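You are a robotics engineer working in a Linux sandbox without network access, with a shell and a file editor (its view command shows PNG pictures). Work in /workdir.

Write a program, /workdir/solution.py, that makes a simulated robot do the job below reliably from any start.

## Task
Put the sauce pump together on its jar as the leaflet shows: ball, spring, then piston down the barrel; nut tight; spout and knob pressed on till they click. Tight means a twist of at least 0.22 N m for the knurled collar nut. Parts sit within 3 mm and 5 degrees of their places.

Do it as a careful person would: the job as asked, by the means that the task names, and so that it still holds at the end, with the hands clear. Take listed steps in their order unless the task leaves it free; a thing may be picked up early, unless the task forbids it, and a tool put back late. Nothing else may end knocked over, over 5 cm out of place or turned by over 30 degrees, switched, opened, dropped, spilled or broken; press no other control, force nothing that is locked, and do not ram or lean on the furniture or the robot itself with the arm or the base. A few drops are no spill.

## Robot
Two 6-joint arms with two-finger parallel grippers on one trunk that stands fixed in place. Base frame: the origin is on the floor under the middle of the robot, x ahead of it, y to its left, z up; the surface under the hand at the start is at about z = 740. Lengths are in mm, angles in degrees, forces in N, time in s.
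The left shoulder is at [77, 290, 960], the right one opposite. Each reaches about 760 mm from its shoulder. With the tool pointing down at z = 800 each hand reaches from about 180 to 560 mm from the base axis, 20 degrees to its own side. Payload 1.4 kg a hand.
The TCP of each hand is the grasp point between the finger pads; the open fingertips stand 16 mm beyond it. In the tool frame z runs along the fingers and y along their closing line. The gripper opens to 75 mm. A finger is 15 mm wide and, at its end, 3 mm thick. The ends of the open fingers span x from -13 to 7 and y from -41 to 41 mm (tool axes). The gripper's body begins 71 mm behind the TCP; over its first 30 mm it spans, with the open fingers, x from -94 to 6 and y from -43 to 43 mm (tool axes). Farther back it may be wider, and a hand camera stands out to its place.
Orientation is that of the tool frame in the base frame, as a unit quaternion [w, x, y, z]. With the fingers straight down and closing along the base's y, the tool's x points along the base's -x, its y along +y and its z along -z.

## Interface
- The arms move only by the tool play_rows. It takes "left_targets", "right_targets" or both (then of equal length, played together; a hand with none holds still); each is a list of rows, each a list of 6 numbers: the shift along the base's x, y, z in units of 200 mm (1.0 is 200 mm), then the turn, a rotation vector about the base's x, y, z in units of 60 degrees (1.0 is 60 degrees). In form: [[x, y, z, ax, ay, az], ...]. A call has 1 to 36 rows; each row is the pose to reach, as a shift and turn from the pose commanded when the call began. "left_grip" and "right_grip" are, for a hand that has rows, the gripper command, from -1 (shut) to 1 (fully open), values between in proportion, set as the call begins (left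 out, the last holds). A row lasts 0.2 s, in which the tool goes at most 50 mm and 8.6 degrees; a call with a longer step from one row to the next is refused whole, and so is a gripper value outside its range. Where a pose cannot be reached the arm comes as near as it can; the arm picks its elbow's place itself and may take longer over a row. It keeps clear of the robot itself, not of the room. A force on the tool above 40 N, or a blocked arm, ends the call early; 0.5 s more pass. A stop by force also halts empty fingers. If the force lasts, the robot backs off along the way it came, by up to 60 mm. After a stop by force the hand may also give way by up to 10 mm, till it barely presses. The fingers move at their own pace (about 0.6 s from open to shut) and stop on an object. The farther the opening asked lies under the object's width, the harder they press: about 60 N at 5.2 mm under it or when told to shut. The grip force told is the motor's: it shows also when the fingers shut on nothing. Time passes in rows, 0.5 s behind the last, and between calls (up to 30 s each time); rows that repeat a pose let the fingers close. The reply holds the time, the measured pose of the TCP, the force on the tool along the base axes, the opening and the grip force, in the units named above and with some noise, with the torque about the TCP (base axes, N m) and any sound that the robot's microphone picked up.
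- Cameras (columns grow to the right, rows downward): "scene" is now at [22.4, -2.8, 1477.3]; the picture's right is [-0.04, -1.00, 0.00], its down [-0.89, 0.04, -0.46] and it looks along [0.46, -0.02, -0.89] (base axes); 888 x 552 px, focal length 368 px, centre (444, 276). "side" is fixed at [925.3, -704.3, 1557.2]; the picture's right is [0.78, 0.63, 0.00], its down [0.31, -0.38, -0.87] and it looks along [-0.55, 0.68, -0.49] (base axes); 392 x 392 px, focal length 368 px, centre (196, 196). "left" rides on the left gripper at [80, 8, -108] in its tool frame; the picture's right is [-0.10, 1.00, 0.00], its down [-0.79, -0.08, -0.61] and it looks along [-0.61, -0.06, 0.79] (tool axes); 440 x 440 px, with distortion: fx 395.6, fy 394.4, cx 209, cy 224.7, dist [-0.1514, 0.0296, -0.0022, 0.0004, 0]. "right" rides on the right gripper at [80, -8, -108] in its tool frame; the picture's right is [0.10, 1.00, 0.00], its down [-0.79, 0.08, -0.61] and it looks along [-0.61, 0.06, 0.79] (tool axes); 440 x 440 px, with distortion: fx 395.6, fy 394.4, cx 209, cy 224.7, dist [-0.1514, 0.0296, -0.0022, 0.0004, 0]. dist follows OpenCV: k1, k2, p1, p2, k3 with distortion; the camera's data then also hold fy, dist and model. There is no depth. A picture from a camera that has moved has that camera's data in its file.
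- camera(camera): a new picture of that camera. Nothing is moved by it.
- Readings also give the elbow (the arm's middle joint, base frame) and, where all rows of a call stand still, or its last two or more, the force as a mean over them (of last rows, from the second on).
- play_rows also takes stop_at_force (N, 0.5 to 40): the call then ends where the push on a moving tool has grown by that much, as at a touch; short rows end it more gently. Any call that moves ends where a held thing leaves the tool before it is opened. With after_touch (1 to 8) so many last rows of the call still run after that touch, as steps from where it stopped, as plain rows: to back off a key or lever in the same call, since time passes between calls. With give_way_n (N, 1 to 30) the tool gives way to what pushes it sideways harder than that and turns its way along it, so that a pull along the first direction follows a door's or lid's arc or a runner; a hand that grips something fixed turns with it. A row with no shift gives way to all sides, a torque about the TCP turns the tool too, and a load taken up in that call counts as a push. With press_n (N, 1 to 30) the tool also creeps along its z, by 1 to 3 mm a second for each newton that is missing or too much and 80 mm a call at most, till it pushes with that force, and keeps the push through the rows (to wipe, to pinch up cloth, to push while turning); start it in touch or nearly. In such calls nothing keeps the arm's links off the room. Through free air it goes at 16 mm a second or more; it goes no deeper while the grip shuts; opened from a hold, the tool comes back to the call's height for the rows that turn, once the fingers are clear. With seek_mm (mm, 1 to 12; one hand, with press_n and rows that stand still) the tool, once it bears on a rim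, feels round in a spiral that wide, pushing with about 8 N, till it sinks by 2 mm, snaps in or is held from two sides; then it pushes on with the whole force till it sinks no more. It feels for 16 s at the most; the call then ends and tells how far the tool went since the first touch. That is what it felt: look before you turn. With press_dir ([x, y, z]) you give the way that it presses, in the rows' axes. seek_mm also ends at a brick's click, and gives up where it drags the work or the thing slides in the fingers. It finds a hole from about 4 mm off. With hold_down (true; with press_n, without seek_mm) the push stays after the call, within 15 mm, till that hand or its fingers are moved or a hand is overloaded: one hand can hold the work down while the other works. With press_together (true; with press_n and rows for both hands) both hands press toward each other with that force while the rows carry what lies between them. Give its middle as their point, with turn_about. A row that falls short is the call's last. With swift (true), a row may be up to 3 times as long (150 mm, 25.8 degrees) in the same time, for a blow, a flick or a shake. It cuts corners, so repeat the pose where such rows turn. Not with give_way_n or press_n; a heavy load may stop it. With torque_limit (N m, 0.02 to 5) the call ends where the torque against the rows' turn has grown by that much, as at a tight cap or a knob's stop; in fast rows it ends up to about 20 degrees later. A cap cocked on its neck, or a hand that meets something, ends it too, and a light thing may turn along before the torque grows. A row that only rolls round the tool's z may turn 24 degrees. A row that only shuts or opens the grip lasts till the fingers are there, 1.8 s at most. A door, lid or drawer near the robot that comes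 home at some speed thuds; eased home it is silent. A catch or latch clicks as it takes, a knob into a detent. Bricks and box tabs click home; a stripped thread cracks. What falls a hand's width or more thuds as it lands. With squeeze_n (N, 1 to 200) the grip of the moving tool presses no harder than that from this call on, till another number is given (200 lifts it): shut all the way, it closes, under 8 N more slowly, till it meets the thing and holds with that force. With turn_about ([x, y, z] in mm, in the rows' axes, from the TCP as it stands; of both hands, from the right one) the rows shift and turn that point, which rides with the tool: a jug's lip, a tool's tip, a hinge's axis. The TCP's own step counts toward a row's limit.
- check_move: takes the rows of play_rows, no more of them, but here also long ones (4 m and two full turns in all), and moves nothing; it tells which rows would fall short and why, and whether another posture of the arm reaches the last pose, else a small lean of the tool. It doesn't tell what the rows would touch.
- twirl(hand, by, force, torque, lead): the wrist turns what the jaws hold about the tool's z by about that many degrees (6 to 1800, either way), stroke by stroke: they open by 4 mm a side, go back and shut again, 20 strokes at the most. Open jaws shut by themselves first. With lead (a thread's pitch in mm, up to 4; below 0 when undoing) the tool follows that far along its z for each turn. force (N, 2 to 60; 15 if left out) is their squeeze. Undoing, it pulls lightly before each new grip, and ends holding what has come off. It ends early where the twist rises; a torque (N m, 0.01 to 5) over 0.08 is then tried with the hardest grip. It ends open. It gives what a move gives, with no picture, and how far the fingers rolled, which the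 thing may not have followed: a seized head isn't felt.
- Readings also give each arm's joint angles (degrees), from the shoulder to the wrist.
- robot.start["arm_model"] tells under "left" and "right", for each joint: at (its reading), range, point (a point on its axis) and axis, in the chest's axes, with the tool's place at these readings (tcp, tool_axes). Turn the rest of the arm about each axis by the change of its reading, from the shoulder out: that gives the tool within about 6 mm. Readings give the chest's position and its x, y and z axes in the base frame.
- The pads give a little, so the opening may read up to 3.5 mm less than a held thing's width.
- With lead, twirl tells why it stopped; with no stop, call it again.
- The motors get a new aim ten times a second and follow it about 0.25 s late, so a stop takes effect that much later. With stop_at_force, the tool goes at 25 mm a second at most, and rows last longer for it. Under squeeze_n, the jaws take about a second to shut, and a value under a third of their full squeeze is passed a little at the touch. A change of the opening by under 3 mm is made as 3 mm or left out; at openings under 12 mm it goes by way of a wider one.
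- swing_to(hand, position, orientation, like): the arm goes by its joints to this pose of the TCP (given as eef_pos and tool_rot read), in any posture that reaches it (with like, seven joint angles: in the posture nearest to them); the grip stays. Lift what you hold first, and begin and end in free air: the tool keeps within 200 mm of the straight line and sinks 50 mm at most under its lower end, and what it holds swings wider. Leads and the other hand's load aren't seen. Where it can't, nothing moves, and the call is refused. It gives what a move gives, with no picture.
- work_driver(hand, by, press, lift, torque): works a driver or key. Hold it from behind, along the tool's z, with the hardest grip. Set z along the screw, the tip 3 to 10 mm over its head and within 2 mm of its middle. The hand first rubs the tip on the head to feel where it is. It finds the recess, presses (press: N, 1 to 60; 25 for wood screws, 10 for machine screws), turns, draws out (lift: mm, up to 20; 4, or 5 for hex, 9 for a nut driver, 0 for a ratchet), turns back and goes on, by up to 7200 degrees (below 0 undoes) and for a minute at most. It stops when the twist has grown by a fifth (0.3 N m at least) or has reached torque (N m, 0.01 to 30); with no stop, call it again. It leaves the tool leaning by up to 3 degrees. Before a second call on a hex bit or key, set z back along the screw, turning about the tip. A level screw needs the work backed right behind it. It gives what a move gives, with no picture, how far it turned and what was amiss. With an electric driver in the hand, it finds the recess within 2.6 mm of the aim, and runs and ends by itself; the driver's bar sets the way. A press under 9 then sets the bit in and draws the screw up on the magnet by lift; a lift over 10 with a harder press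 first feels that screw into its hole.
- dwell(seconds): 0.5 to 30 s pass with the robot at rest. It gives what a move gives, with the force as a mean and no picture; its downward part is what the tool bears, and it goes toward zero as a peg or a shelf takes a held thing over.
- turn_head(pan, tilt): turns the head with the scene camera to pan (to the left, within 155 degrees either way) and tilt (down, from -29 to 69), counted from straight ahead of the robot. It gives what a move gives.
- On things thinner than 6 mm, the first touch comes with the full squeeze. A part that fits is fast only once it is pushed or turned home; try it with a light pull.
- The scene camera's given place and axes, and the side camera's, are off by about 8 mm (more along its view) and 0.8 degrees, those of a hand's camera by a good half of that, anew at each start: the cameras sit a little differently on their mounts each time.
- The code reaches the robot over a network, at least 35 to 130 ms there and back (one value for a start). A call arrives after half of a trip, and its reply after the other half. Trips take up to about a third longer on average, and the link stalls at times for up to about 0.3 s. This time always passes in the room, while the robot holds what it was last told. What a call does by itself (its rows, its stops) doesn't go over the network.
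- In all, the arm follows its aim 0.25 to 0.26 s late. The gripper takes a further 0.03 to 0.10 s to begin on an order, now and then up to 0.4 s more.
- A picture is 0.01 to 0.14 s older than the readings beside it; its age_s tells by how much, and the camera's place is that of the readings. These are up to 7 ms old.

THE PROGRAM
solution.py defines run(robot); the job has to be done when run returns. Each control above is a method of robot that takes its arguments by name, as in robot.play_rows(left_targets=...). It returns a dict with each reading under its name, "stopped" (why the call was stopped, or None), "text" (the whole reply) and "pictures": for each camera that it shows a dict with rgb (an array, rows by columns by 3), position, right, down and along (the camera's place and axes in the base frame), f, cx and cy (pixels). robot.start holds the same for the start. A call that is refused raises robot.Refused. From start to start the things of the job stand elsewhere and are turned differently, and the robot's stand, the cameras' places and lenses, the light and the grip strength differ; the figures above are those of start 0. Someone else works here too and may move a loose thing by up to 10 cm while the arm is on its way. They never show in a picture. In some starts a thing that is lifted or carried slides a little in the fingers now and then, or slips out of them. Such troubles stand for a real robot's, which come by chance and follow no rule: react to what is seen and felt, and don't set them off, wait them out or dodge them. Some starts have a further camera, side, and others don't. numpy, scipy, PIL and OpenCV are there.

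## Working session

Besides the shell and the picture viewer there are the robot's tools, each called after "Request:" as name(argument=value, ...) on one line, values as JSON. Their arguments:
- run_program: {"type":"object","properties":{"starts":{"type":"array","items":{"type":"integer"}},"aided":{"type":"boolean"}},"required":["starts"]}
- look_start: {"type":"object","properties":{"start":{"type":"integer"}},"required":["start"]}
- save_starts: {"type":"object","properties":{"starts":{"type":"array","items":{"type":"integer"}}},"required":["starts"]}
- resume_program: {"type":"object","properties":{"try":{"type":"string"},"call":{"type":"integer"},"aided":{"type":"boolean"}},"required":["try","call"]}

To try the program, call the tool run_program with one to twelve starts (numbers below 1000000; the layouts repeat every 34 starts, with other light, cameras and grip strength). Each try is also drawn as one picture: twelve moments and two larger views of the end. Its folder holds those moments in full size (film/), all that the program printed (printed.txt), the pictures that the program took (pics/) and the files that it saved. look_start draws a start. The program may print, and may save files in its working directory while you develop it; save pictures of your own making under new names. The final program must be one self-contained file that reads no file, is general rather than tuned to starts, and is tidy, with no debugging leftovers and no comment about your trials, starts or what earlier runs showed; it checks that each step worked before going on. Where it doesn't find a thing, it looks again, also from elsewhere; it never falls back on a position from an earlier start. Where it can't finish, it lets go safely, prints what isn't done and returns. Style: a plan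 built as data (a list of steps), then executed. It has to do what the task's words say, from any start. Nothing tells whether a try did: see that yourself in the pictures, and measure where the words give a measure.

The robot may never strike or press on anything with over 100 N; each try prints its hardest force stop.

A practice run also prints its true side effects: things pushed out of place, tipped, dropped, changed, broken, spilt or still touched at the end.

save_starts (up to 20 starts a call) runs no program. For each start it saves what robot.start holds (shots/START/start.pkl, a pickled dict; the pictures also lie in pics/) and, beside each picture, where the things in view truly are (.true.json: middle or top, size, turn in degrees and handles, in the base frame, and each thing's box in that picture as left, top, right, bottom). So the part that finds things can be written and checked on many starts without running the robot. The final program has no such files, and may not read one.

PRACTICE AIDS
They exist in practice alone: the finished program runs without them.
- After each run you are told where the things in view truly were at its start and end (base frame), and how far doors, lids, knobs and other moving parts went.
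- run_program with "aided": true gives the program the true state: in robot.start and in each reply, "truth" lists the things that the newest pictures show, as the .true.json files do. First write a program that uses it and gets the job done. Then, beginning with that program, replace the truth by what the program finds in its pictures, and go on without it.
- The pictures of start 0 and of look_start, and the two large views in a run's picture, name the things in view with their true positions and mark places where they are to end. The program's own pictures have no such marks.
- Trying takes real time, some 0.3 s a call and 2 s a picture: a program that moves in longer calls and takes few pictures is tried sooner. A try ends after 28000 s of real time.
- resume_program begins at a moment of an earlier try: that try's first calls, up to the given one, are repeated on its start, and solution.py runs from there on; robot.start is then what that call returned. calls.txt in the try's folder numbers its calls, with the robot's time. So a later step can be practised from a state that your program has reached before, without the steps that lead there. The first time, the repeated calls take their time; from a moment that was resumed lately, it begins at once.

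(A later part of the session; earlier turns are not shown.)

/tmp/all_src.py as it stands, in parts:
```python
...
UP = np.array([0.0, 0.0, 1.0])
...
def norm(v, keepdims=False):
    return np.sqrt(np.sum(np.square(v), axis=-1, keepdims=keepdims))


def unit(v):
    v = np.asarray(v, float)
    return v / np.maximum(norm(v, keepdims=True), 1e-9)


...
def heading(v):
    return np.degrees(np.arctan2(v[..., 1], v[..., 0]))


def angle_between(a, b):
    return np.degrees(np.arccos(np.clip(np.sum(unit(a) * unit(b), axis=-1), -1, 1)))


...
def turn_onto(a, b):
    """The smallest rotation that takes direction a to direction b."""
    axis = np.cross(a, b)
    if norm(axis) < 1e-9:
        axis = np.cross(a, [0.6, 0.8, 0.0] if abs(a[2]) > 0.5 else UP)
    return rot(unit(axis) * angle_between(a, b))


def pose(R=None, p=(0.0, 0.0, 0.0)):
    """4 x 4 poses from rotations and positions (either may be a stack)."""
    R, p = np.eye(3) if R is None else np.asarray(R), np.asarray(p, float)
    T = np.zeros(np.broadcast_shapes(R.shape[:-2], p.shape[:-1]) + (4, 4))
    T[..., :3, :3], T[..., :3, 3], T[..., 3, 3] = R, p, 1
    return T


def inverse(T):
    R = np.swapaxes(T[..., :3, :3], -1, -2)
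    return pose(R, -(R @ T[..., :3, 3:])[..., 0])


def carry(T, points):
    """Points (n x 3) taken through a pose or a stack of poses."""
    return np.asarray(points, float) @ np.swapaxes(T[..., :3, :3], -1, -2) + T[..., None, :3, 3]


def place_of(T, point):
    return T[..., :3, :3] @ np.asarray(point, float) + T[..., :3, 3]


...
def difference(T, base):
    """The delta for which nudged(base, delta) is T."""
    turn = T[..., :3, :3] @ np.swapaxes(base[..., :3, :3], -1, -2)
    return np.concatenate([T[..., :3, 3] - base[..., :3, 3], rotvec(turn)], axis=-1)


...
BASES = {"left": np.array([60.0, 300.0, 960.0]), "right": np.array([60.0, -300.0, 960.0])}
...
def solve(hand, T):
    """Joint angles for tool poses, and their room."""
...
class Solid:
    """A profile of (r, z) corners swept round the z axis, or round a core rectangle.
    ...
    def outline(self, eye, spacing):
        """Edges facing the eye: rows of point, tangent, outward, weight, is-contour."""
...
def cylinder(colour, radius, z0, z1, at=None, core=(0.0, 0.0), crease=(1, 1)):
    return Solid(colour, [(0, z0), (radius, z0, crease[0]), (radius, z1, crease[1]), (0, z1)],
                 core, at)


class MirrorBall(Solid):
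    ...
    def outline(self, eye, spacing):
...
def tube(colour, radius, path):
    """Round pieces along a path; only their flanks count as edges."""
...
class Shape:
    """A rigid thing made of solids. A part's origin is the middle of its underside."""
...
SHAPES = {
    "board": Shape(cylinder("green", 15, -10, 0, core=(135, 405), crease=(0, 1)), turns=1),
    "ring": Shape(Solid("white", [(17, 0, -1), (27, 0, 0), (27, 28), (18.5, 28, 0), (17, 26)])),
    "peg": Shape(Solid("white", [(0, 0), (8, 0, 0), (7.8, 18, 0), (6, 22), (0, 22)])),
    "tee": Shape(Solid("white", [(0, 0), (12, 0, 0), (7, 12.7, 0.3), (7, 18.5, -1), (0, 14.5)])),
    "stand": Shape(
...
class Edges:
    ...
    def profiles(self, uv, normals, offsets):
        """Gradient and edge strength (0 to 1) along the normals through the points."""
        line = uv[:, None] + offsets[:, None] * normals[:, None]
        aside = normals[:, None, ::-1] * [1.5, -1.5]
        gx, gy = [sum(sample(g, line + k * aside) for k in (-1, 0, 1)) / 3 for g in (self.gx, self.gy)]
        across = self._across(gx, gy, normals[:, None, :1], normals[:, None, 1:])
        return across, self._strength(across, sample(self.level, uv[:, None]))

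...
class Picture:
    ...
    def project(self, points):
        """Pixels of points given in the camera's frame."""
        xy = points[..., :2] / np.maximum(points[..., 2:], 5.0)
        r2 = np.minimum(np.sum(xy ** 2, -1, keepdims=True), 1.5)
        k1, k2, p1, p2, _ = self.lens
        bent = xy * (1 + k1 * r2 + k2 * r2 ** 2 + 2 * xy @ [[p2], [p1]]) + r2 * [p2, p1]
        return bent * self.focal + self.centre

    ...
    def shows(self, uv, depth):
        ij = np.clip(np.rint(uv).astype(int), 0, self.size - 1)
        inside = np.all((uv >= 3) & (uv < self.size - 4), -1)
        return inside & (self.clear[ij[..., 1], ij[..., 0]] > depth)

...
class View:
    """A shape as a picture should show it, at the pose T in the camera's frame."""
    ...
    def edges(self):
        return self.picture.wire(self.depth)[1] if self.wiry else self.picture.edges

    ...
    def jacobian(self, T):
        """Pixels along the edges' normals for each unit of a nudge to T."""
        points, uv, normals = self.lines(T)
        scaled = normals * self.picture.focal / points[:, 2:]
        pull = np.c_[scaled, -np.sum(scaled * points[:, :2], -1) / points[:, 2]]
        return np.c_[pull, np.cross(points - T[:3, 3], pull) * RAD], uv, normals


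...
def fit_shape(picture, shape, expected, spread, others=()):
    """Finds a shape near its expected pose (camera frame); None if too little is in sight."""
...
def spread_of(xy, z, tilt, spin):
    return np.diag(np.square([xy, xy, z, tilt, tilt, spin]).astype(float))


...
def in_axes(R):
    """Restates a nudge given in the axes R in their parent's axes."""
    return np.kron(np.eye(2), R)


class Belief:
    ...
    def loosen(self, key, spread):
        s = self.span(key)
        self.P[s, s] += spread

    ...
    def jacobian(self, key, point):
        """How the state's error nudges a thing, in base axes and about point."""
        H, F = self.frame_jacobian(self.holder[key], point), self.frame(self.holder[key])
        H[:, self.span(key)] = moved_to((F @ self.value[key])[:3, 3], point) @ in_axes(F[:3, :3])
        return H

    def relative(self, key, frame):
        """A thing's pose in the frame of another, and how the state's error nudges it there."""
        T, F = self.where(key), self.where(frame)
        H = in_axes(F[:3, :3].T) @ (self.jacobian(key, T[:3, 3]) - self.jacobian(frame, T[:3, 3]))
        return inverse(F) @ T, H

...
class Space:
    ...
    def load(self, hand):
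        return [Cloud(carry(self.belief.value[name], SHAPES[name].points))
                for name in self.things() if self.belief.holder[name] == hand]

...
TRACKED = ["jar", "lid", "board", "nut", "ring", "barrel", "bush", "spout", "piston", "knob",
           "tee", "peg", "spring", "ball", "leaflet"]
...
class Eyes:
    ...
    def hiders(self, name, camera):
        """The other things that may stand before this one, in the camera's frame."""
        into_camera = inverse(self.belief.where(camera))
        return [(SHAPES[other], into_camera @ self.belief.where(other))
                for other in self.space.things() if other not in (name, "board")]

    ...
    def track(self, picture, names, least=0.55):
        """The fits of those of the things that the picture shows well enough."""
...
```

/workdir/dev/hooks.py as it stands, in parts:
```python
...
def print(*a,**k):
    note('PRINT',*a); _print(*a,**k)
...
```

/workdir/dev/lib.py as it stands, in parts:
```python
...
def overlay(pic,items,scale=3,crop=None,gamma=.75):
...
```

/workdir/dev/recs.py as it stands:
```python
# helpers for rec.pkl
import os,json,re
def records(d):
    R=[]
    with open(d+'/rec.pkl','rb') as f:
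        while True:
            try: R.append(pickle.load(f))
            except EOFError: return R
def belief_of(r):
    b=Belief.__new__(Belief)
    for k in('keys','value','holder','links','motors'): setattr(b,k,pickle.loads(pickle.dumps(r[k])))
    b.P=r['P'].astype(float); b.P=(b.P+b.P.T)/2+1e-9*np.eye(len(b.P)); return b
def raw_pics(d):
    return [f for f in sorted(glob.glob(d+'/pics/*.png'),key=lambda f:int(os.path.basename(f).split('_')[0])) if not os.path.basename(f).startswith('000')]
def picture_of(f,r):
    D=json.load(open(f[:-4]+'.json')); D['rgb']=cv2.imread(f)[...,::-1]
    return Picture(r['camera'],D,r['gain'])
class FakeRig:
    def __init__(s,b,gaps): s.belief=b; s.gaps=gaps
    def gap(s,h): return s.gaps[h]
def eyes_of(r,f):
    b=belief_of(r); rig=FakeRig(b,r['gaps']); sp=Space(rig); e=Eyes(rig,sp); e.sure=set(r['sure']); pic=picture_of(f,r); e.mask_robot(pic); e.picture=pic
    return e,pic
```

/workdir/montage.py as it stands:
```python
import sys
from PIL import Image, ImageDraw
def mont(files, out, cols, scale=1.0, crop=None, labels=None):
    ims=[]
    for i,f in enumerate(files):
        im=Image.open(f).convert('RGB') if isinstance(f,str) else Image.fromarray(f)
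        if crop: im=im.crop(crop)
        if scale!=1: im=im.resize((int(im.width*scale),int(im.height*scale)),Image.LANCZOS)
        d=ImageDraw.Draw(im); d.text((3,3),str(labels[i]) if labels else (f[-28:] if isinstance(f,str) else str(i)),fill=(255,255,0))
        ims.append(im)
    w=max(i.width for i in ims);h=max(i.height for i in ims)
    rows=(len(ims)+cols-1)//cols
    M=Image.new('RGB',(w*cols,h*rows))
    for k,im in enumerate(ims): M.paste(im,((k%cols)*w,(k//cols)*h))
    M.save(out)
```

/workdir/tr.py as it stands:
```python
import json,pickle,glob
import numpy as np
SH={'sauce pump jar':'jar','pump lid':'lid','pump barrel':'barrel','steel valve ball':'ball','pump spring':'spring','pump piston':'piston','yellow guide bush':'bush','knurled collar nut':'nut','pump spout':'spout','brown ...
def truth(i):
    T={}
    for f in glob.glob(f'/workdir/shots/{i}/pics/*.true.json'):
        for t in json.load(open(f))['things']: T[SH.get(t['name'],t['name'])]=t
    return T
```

```bash
cd /workdir; awk '/STEP 9/,/STEP 10/' runs/026_start132/log.txt | cut -c1-170 | grep -v "load \|at grasp" | head -120
```

```text
[621] #### STEP 9 press the spout on, over the label t 1266.2 real 2100
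[622] pic 148 scene jar 0.89/0 lid 0.90/4 board 0.94/0 nut 0.88/2 ring 0.89/0 spout 0.87/0 knob 0.87/0 tee 0.89/1 peg 0.88/1 leaflet 0.93/0
[622] == spout right 0.92 lean 20.0 w 26 to None
[626] pic 149 right board 0.87/0 spout 0.70/3
[628] pic 150 right board 0.84/0 spout 0.73/3
[634] gap 25.2 51.7
[636] pic 151 right board 0.84/0
[636] pic 151 right spout 0.73/17
[636] in hand [-2.6 -0.1 -0.7 -0.3  2.1 -0.3] 25.2
[642] pic 152 right board 0.91/1 knob 0.83/1
[642] pic 152 right spout 0.81/13
[642] in hand [-3.7  0.1  0.8 -0.3  1.7 -0.4] 25.2
[644] pic 153 right board 0.89/0 knob 0.80/2
[644] pic 153 right spout 0.80/8
[644] in hand [-4.3  0.2  1.9 -0.4  1.8 -0.4] 25.2
[645] set down [-0.6 -0.4 -0.3 -0.2  0.2  0. ] [0.2 0.1 0.6]
[650] pic 154 right jar 0.92/0 board 0.92/1 knob 0.85/1
[650] pic 154 right spout 0.86/12
[650] sure spout [353.7 -47.2 764.9] 3.95
[651] pic 155 scene board 0.94/0 ring 0.91/0 tee 0.89/2 peg 0.88/1 leaflet 0.94/0
[651] == spout left 1.18 lean 28.0 w 26 to piston
[660] pic 156 left board 0.89/1 spout 0.77/18 knob 0.82/4
[662] pic 157 left board 0.85/0 spout 0.72/10
[666] gap 24.8 52.2
[668] pic 158 left board 0.90/0 knob 0.80/1
[668] pic 158 left spout 0.69/18
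[668] in hand [-1.  -0.4  0.3 -1.1  2.3  1.2] 24.8
[676] pic 159 left board 0.86/1 nut 0.87/2 bush 0.61/3 piston 0.86/2 knob 0.87/0
[676] pic 159 left spout 0.69/12
[677] pic 160 right lid 0.75/1 board 0.85/0 nut 0.85/4 bush 0.73/2 piston 0.83/3 leaflet 0.92/2
[677] pic 160 right !spout 0.54/56
[677] in hand [-1.5 -0.5  1.1 -1.4  3.2  0.3] 24.5
[677] miss [ 1.3  0.8 21.6  1.2  1.2  0.9]
[683] pic 161 left board 0.87/0 nut 0.89/1 bush 0.84/4 piston 0.80/5 knob 0.85/0
[683] pic 161 left spout 0.65/1
[684] pic 162 right lid 0.74/1 board 0.86/0 nut 0.86/1 bush 0.70/6 piston 0.80/4 leaflet 0.91/2
[684] pic 162 right spout 0.75/24
[684] in hand [  3.1   0.1 -10.4 -10.1   5.9 -11. ] 24.8
[684] miss [-1.8  9.5  7.3  3.3 -0.7 14.2]
[688] pic 163 left board 0.74/1 nut 0.91/0 bush 0.85/3 piston 0.77/3 knob 0.83/0
[688] pic 163 left !spout 0.33/21
[689] pic 164 right lid 0.73/3 board 0.86/0 nut 0.85/2 bush 0.71/4 piston 0.78/5 leaflet 0.90/2
[689] pic 164 right spout 0.72/17
[689] in hand [  2.6   0.5 -10.7 -11.6   4.7 -11.4] 24.8
[689] miss [ 0.3 -0.5  0.9 -0.9 -1.1  1.1]
[690] entry [-0.4 -0.1  8.9  0.5  0.3  1. ] [-1.7  0.5  0. ] drop 0.0
[691] down [-0.3 -1.7  6.1  0.4  0.9  0.2] [ 2.9 -1.3  3.6]
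[692] wiggle [ 0.3 -0.9  5.6  0.3  1.   0.2] [-2.3  1.4  2.6]
[693] wiggle [ 0.3 -1.4  5.2  0.2  1.   0.2] [-2.8  1.4  2.4]
[694] wiggle [ 0.3 -0.8  4.7  0.3  1.2  0.2] [ 1.5 -0.6  6.4]
[699] pic 165 left board 0.73/0 nut 0.90/1 bush 0.82/3 piston 0.87/1 knob 0.85/3
[699] pic 165 left !spout 0.38/18
[700] pic 166 right lid 0.73/2 nut 0.80/1 bush 0.78/3 piston 0.82/2 leaflet 0.92/5
[700] pic 166 right !spout 0.60/1
[700] in hand [  2.7   0.5 -10.7 -11.6   4.7 -11.4] 24.8
[700] miss [-0.2  1.9  8.4 -0.3  0.5  0.1]
[706] pic 167 left board 0.76/1 nut 0.92/1 bush 0.81/3 piston 0.76/12 knob 0.85/1
[706] pic 167 left spout 0.70/23
[707] pic 168 right lid 0.77/8 nut 0.83/4 bush 0.77/4 piston 0.80/1 leaflet 0.92/4
[707] pic 168 right spout 0.82/12
[707] in hand [ 1.7  0.1 -7.8  4.8 -4.   7.2] 24.5
[707] miss [ -1.   -4.   -2.8  -9.7   3.2 -23.9]
[713] pic 169 left lid 0.88/2 board 0.86/0 nut 0.90/1 bush 0.82/3 piston 0.82/1 knob 0.85/1
[713] pic 169 left spout 0.74/25
[714] pic 170 right lid 0.74/6 nut 0.83/1 bush 0.77/2 piston 0.80/2 leaflet 0.92/5
[714] pic 170 right spout 0.66/15
[714] in hand [ 2.1 -0.4 -6.8  5.2 -4.1  6.4] 24.5
[714] miss [ 0.2  0.9 -1.3 -0.3  0.8  0.6]
[720] pic 171 left board 0.88/2 nut 0.89/1 bush 0.81/1 piston 0.84/0 knob 0.86/1
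[720] pic 171 left spout 0.75/2
[721] pic 172 right lid 0.74/2 nut 0.83/0 bush 0.74/1 piston 0.81/2 leaflet 0.92/4
[721] pic 172 right spout 0.63/14
[721] in hand [ 2.2 -0.5 -6.9  5.2 -4.1  6.2] 24.5
[721] miss [-2.1 -0.5 -1.9  0.   0.4  0.1]
[727] pic 173 left lid 0.85/5 board 0.88/1 nut 0.90/3 !bush 0.50/3 piston 0.85/0 knob 0.85/0
[727] pic 173 left spout 0.76/0
[728] pic 174 right lid 0.72/1 nut 0.82/0 bush 0.75/1 piston 0.82/1 leaflet 0.92/5
[728] pic 174 right spout 0.67/21
[728] in hand [ 2.1 -0.7 -6.5  5.2 -3.8  5.9] 24.5
[729] entry [-0.3  0.9  6.  -0.4 -1.7  0.3] [-2.4  1.2 -1.1] drop 0.0
[730] down [-1.6 -0.1  2.1  0.2  0.6  0.1] [-1.7  0.6  0.9]
[731] press 6 [-1.5  0.6  0.9  0.3 -0.  -0.2] [0.5 0.8 5.4]
[732] press 10 [-0.9  1.   0.   0.1 -0.4 -0.1] [-1.3  0.8  9.1]
[733] press 14 [-0.7  2.  -1.1  0.1 -0.4 -0.1] [-0.4 -0.7 11.5]
[734] REPLY play_rows None heard: snap
[734] press 18 [-0.5  2.8 -2.4  0.  -0.5 -0.1] [ 0.9 -0.6 17.3]
[735] pressed [-2.6  0.3  1.1  0.6  0.  -0. ] [ 0.5 -0.7  0.7]
[738] pic 175 left board 0.91/1 nut 0.91/0 bush 0.80/1 spout 0.83/7 piston 0.78/0 knob 0.85/0
[739] pic 176 right lid 0.73/1 nut 0.81/0 bush 0.70/1 !spout 0.69/39 piston 0.79/2 leaflet 0.92/5
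[739] seated spout [-1.1 -0.1  0.6  2.4  1.1  2.1]
[739] TRUTH spout [462.0, 124.0, 971.0] [951.0, 991.0] yaw 164.0 tilt 0 belief [463.8 124.9 970.5] 953.3 161.38 2.59
[739] #### STEP 10 press the knob on t 1503.6 real 2513
```

```bash
cd /workdir && python3 - <<'EOF'
from montage import mont
import glob
d='runs/026_start132/'
F=[glob.glob(d+'o%03d_*.jpg'%n)[0] for n in (159,160,161,162,167,168)]
mont(F,'v/a.png',3,0.7)
EOF
```

```text
(no output)
```

View /workdir/v/a.png

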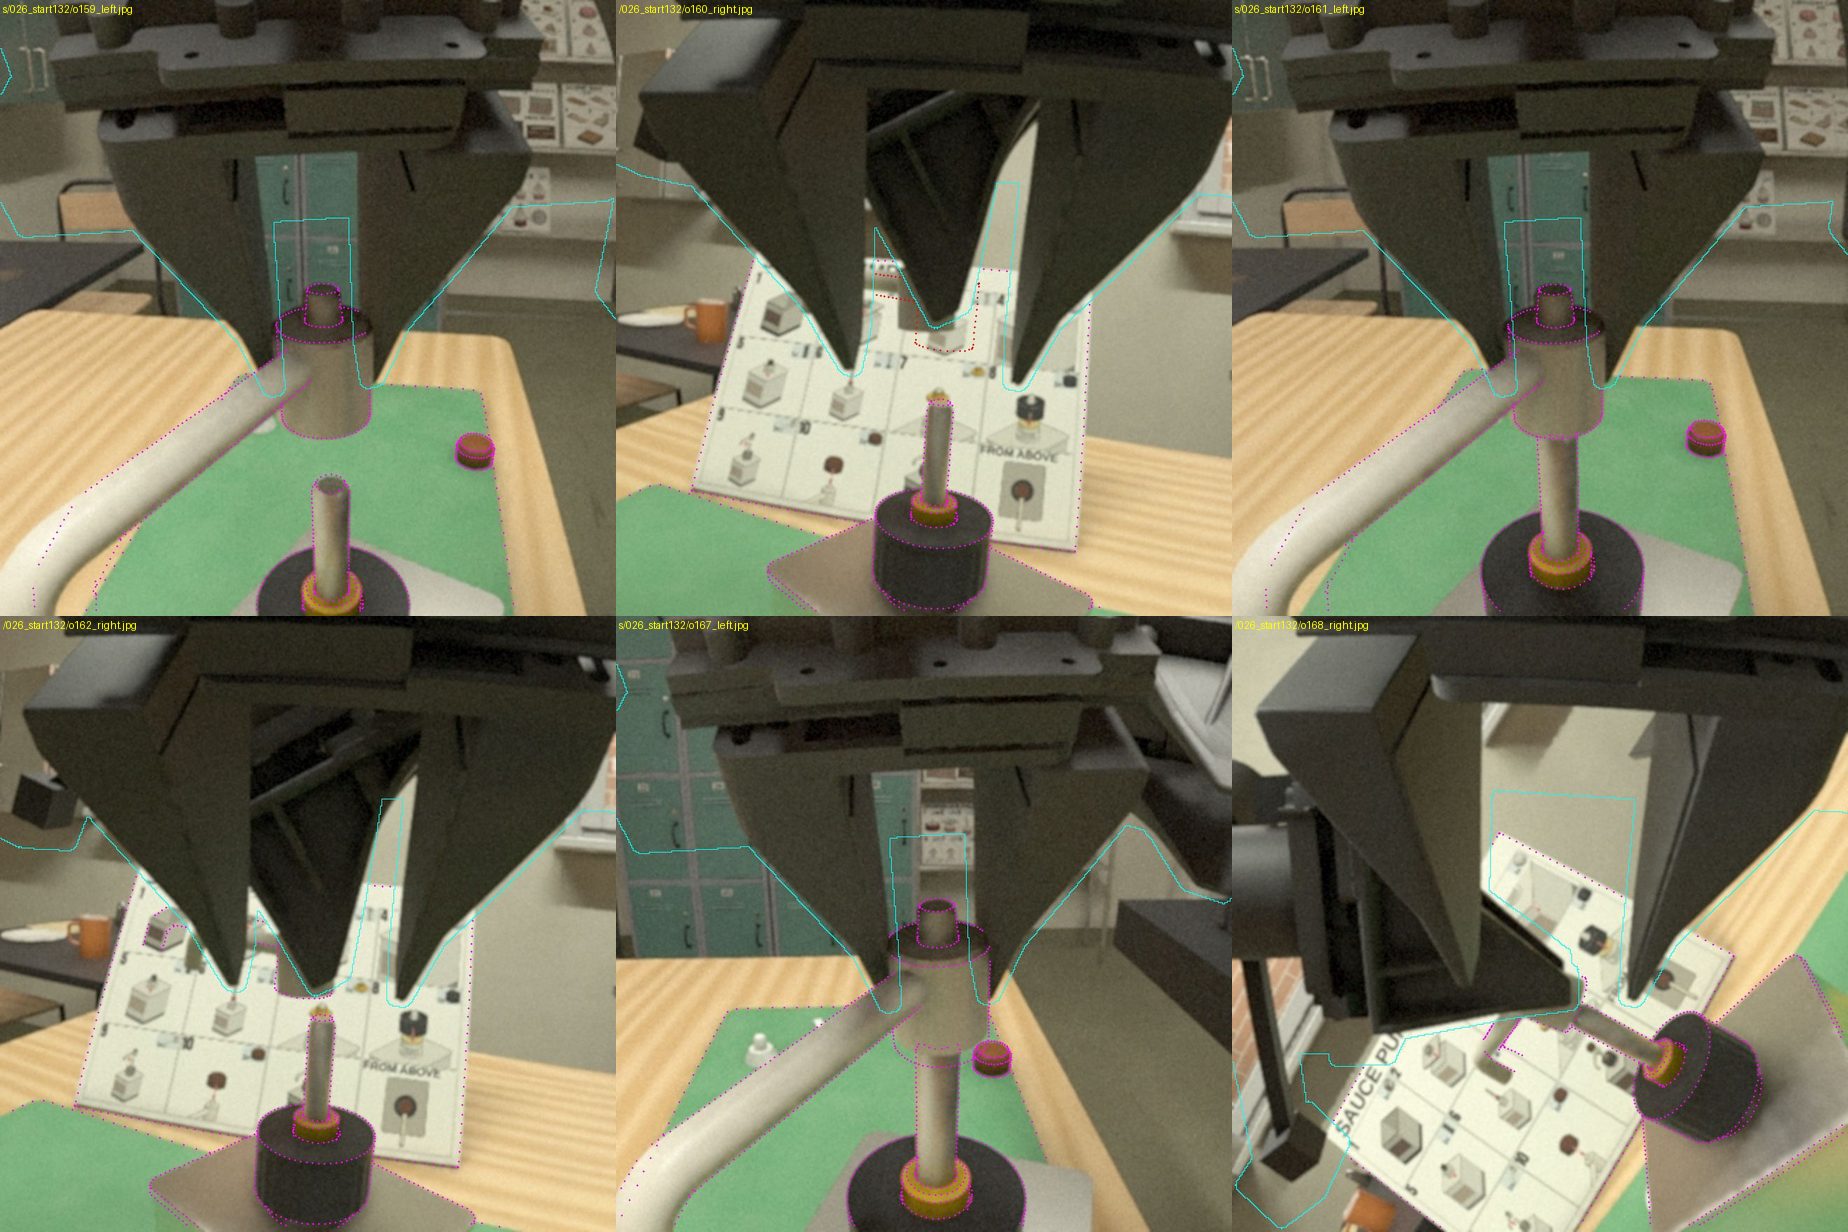

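```bash
cd /workdir && cat > dev/spoutset.py <<'EOF'
exec(open('/workdir/dev/lib.py').read()); exec(open('/workdir/dev/recs.py').read())
name=sys.argv[1]; out=[]
for d in sorted(glob.glob('runs/026_*')):
    R=records(d); F=raw_pics(d)
    for i,r in enumerate(R[:-1]):
        if r['camera']=='scene' or name not in r['value'] or name not in r['sure']: continue
        b=belief_of(r); T=b.relative(name,r['camera'])[0]; c=place_of(T,SHAPES[name].middle)
        if c[2]<40 or c[2]>330 or np.abs(c[:2]/c[2]).max()>.5: continue
        eye=inverse(T)[:3,3]; h=r['holder'][name]
        out.append((d,i,F[i],'own' if h==r['camera'] else 'other' if h in BASES else str(h),c[2],heading(eye),90-angle_between(eye,UP)))
pickle.dump(out,open('/tmp/set_%s.pkl'%name,'wb'))
import collections; print(collections.Counter(o[3] for o in out))
for k,o in enumerate(out):
    if o[4]<235 and 55<abs(o[5])<125 and o[6]<45: print(k,o[0][-3:],o[1]+1,o[3],np.array(o[4:]))
EOF
python3 dev/spoutset.py spout
```

```text
Counter({'piston': 78, 'own': 31, 'stand': 22, 'other': 19, 'None': 3})
11 115 126 piston [231.85  61.98  19.32]
13 115 128 piston [231.88  62.1   19.1 ]
65 124 120 piston [149.23 -69.36  38.14]
67 124 122 piston [140.94 -68.64  31.89]
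69 124 125 piston [156.68 -68.66  34.27]
71 124 128 piston [141.74 -68.46  32.12]
73 124 131 piston [145.15 -68.32  33.55]
75 124 134 piston [144.84 -67.87  33.82]
77 124 137 piston [144.53 -68.91  34.03]
79 124 141 piston [157.13 -68.56  35.43]
81 124 144 piston [144.96 -68.75  37.91]
83 124 147 piston [146.42 -68.63  38.18]
85 124 150 piston [146.55 -68.3   38.29]
87 124 153 piston [146.55 -68.86  38.56]
89 124 156 piston [147.75 -68.65  39.44]
91 124 159 piston [144.77 -68.54  38.27]
93 124 162 piston [145.91 -69.03  38.04]
95 124 165 piston [146.24 -68.69  37.6 ]
108 128 115 piston [ 175.23 -122.47   37.64]
110 128 117 piston [ 173.89 -123.     37.86]
112 128 119 piston [ 174.53 -122.65   37.65]
114 128 121 piston [ 178.04 -122.17   40.39]
143 132 181 piston [163.44  80.9   43.71]
145 132 183 piston [154.04  81.04  37.34]
147 132 185 piston [156.61  80.84  38.49]
149 132 187 piston [154.65  80.77  37.94]
151 132 189 piston [159.51  80.53  40.87]
```

```bash
cd /workdir && cat > /tmp/t.py <<'EOF'
exec(open('/workdir/dev/lib.py').read()); exec(open('/workdir/dev/recs.py').read())
S=pickle.load(open('/tmp/set_spout.pkl','rb')); ims=[]
for k in (11,65,108,145):
    d,i,f=S[k][:3]; r=records(d)[i]; e,pic=eyes_of(r,f); b=e.belief
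    e.track(pic,[n for n in TRACKED if n in e.sure and n!='spout']); b.loosen('spout',spread_of(1,1,1,2)); fit=e.track(pic,['spout'])['spout']
    print(k,fit.matched,fit.surprise)
    T=b.relative('spout',pic.camera)[0]; v=View(pic,SHAPES['spout'],T,e.hiders('spout',pic.camera)); c=place_of(T,SHAPES['spout'].middle)
    rad=62*pic.focal[0]/c[2]
    ims.append(cv2.resize(overlay(pic,[(v,(255,0,255))],scale=int(round(400/rad)),crop=(pic.project(c),rad),gamma=.9),(800,800))[130:670])
cv2.imwrite('v/a.png',np.vstack([np.hstack(ims[:2]),np.hstack(ims[2:])])[...,::-1])
EOF
python3 /tmp/t.py
```

```text
11 0.7778873514651213 1.7560239105269926
65 0.7833713370631341 16.66663846236774
108 0.794171606633719 10.211047612312914
145 0.6699516582332393 8.004201754558641
```

View /workdir/v/a.png

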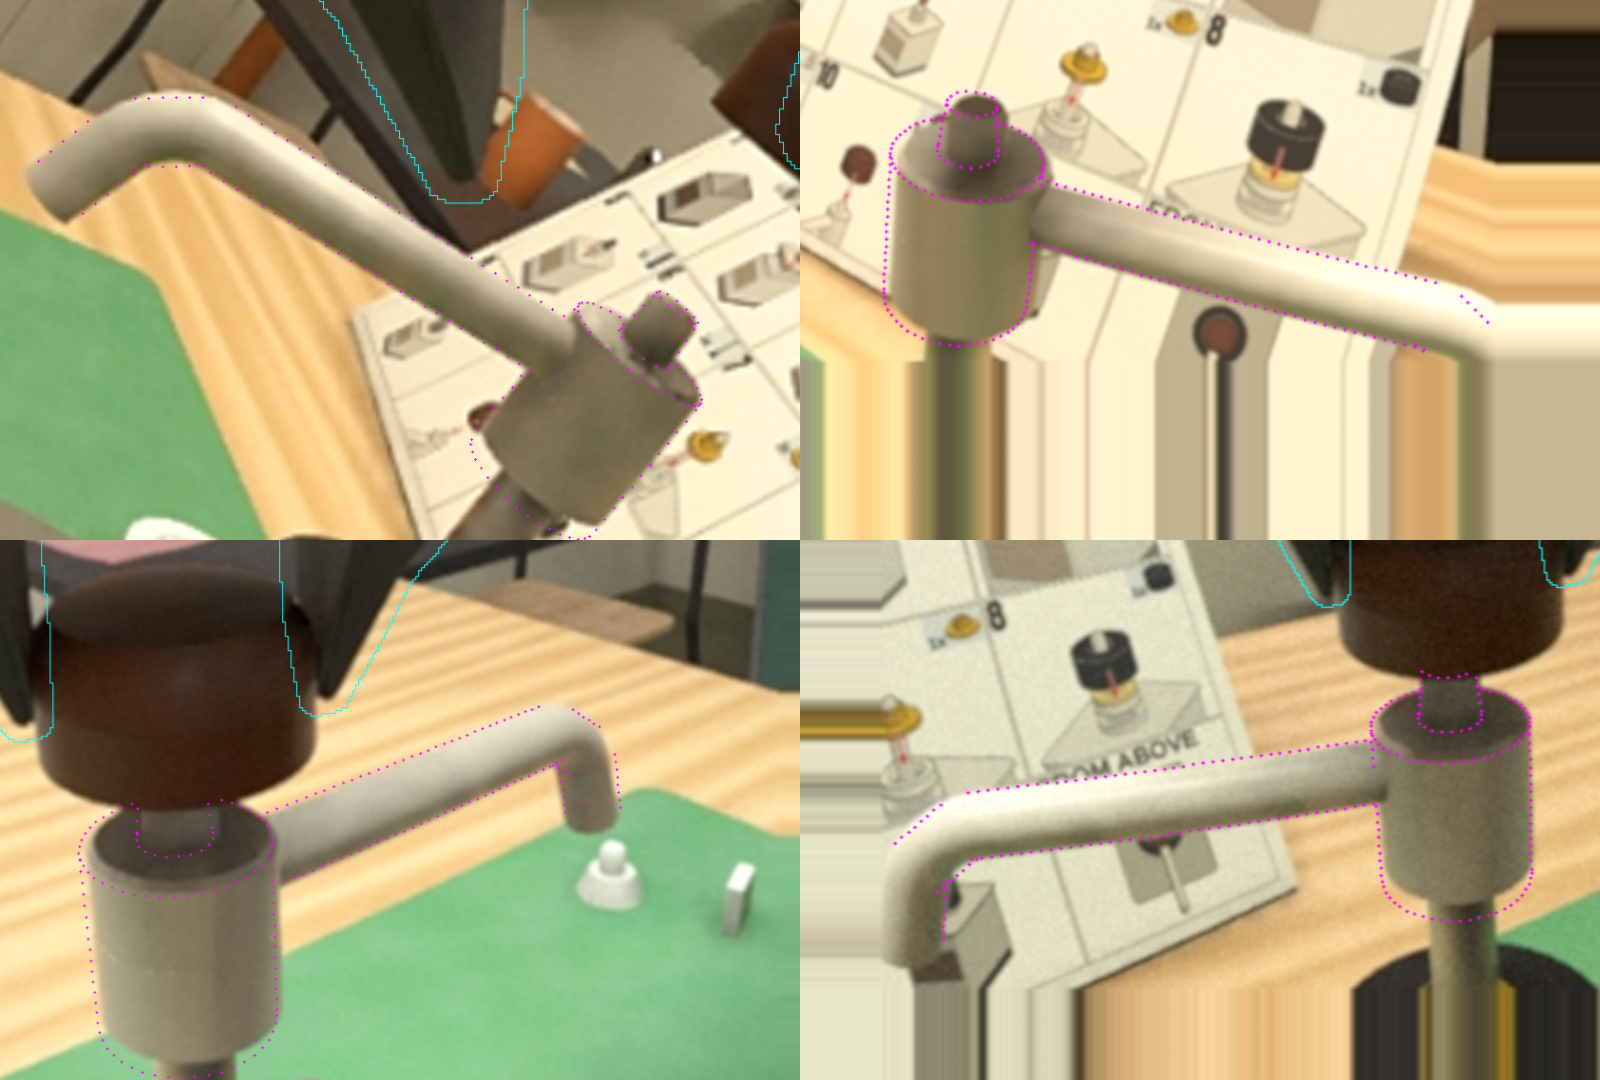

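```bash
cd /workdir && cat > dev/shapefit.py <<'EOF'
exec(open('/workdir/dev/lib.py').read()); exec(open('/workdir/dev/recs.py').read())
from scipy.spatial import cKDTree
def gather(name,pick,loose):
    S=[o for o in pickle.load(open('/tmp/set_%s.pkl'%name,'rb')) if pick(o)]; out=[]; cache={}
    for o in S:
        d,i,f=o[:3]
        if d not in cache: cache={d:records(d)}
        e,pic=eyes_of(cache[d][i],f); b=e.belief
        e.track(pic,[n for n in TRACKED if n in e.sure and n!=name])
        H=None; T,H=b.relative(name,pic.camera); A=in_axes(T[:3,:3])
        out.append(dict(pic=pic,E=T,T=T,spread=H@b.P@H.T+A@loose@A.T,others=e.hiders(name,pic.camera),o=o))
    return out
def fit_dims(make,theta,sig,items,rounds=6):
    keys=list(theta); th=np.array([theta[k] for k in keys],float); th0=th.copy(); sg=np.array([sig.get(k,1.0) for k in keys])
    for it in range(rounds):
        shape=make(**dict(zip(keys,th))); pert=[make(**dict(zip(keys,th+.3*np.eye(len(th))[k]))) for k in range(len(th))]
        A=np.diag(1/sg**2); g=(th0-th)/sg**2; ms=[]; ss=[]
        for I in items:
            pic=I['pic']; fit=fit_shape(pic,shape,I['E'],I['spread'],I['others'])
            if fit is None or fit.matched<.55: continue
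            T=I['T']=fit.T; v=View(pic,shape,T,I['others']); J,uv,nrm=v.jacobian(T); eye=inverse(T)[:3,3]; ms.append(fit.matched); ss.append(fit.surprise)
            z=carry(T,v.rows[:,:3])[:,2]; offs=np.arange(-7,7.1,.5); ac,st=v.edges().profiles(uv,nrm,offs)
            l,m,r=ac[:,:-2],ac[:,1:-1],ac[:,2:]; pk=(m>l)&(m>=r); pl=offs[1:-1]+.25*(r-l)/np.maximum(2*m-l-r,1e-6)*pk
            w=(2.5,2,1.6,1.3,1.1,1.0,1.0,1.0)[min(it,7)]; odds=pk*st[:,1:-1]**2*np.exp(-.5*(pl/w)**2); found=odds.sum(1)/(odds.sum(1)+.04); miss=(odds*pl).sum(1)/(odds.sum(1)+1e-9)
            W=v.rows[:,9]*pic.shows(uv,z)*found; W*=min(1,45/max(W.sum(),1))/.55**2
            def disp(sh):
                rows=np.vstack([s.outline(eye,.4) for s in sh.solids]); j=cKDTree(rows[:,:3]).query(v.rows[:,:3])[1]
                return np.sum((pic.project(carry(T,rows[j,:3]))-uv)*nrm,-1)
            d0=disp(shape); D=np.clip(np.array([(disp(p)-d0)/.3 for p in pert]).T,-1.5*400/z[:,None],1.5*400/z[:,None])
            J=np.c_[J,v.rows[:,10]]; K=np.zeros((7,7)); K[:6,:6]=np.linalg.inv(I['spread']); K[6,6]=1/.3**2; off=np.r_[difference(T,I['E']),0]
            Hpp=J.T*W@J+K; Hpt=J.T*W@D; gp=J.T*W@miss-K@off
            A+=D.T*W@D-Hpt.T@np.linalg.solve(Hpp,Hpt); g+=D.T*W@miss-Hpt.T@np.linalg.solve(Hpp,gp)
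        th+=1.3*np.linalg.solve(A,g); print(it,len(ms),'m %.3f s %.1f'%(np.mean(ms),np.mean(ss)),' '.join('%s=%.2f'%kv for kv in zip(keys,th)),flush=True)
    return dict(zip(keys,th))
EOF
cat > /tmp/t.py <<'EOF'
exec(open('/workdir/dev/shapefit.py').read())
def make(r,z0,h,h2,pr,pr2,ph,tr,tz,x1,z1,x2,z2,x3,z3,x4,z4):
    path=[(11,0,tz),(x1,0,z1),(x2,0,z2),(x3,0,z3),(x4,0,z4)]
    a,b=np.array(path[-2:],float)
    return Shape(Solid("white",[(6,z0,-1),(r,z0,.3),(r,h),(pr,h2,.5),(pr2,ph,.7),(0,ph),(0,14),(6,14,-1)]),*tube("white",tr,path[:-1]),
        cylinder("white",tr,0,norm(b-a),at=pose(turn_onto(UP,unit(b-a)),a),crease=(-1,.3)),turns=1)
seen={}
def pick(o):
    k=(o[0],o[3],round(o[5]/10)); seen[k]=seen.get(k,0)+1
    return seen[k]==1 and not (o[0].endswith('124') and o[1]>122) and not(o[0].endswith('132') and o[3] in('own','other') and o[1]>160)
items=gather('spout',pick,spread_of(.7,1.5,.7,1.5)); print(len(items))
th=fit_dims(make,dict(r=12.9,z0=1.8,h=29,h2=29.3,pr=4.8,pr2=4.6,ph=38.5,tr=5,tz=22,x1=76,z1=21.2,x2=83.5,z2=18.5,x3=88.5,z3=12,x4=91,z4=0),{'x1':.5,'z3':.5,'x2':1},items,8)
pickle.dump(th,open('/tmp/th.pkl','wb'))
shape=make(**th); ims=[]
for I in sorted(items,key=lambda I:I['o'][4])[::4][:12]:
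    pic,T=I['pic'],I['T']; v=View(pic,shape,T,I['others']); c=place_of(T,shape.middle); rad=62*pic.focal[0]/c[2]
    ims.append(cv2.resize(overlay(pic,[(v,(255,0,255))],scale=max(1,int(round(240/rad))),crop=(pic.project(c),rad),gamma=.9),(480,480)))
ims+=[ims[0]*0]*(12-len(ims))
cv2.imwrite('v/a.png',np.vstack([np.hstack(ims[k:k+4]) for k in (0,4,8)])[...,::-1])
EOF
time python3 /tmp/t.py
```

```text
53
0 52 m 0.810 s 6.6 r=12.81 z0=1.67 h=28.58 h2=29.23 pr=4.98 pr2=4.28 ph=37.96 tr=5.09 tz=21.24 x1=77.16 z1=21.11 x2=84.20 z2=18.95 x3=88.28 z3=12.16 x4=92.25 z4=-0.71
1 52 m 0.828 s 6.3 r=12.77 z0=2.22 h=28.91 h2=29.74 pr=5.13 pr2=4.23 ph=38.28 tr=5.09 tz=21.49 x1=77.61 z1=21.29 x2=84.29 z2=19.18 x3=88.04 z3=12.82 x4=92.10 z4=-0.27
2 52 m 0.831 s 6.1 r=12.78 z0=2.27 h=28.85 h2=29.76 pr=5.22 pr2=4.20 ph=38.26 tr=5.09 tz=21.45 x1=77.72 z1=21.23 x2=84.34 z2=19.16 x3=88.15 z3=12.61 x4=92.00 z4=-0.16
3 51 m 0.836 s 5.3 r=12.78 z0=2.34 h=28.79 h2=29.68 pr=5.22 pr2=4.16 ph=38.25 tr=5.08 tz=21.41 x1=77.64 z1=21.12 x2=84.11 z2=19.09 x3=87.95 z3=12.67 x4=91.84 z4=-0.21
4 51 m 0.836 s 5.3 r=12.80 z0=2.40 h=28.77 h2=29.70 pr=5.23 pr2=4.15 ph=38.30 tr=5.09 tz=21.43 x1=77.45 z1=21.07 x2=84.01 z2=19.04 x3=87.95 z3=12.79 x4=91.93 z4=-0.25
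5 51 m 0.837 s 5.2 r=12.81 z0=2.38 h=28.71 h2=29.67 pr=5.22 pr2=4.14 ph=38.27 tr=5.10 tz=21.40 x1=77.40 z1=21.07 x2=83.96 z2=19.05 x3=87.93 z3=12.80 x4=91.91 z4=-0.24
6 51 m 0.837 s 5.3 r=12.83 z0=2.32 h=28.62 h2=29.63 pr=5.23 pr2=4.13 ph=38.24 tr=5.10 tz=21.34 x1=77.32 z1=21.10 x2=83.89 z2=19.08 x3=87.89 z3=12.87 x4=91.90 z4=-0.22
7 51 m 0.839 s 5.4 r=12.83 z0=2.34 h=28.63 h2=29.65 pr=5.23 pr2=4.13 ph=38.26 tr=5.10 tz=21.35 x1=77.28 z1=21.11 x2=83.88 z2=19.13 x3=87.92 z3=12.86 x4=91.91 z4=-0.21
real	1m57.272s
user	2m0.783s
sys	0m1.606s
```

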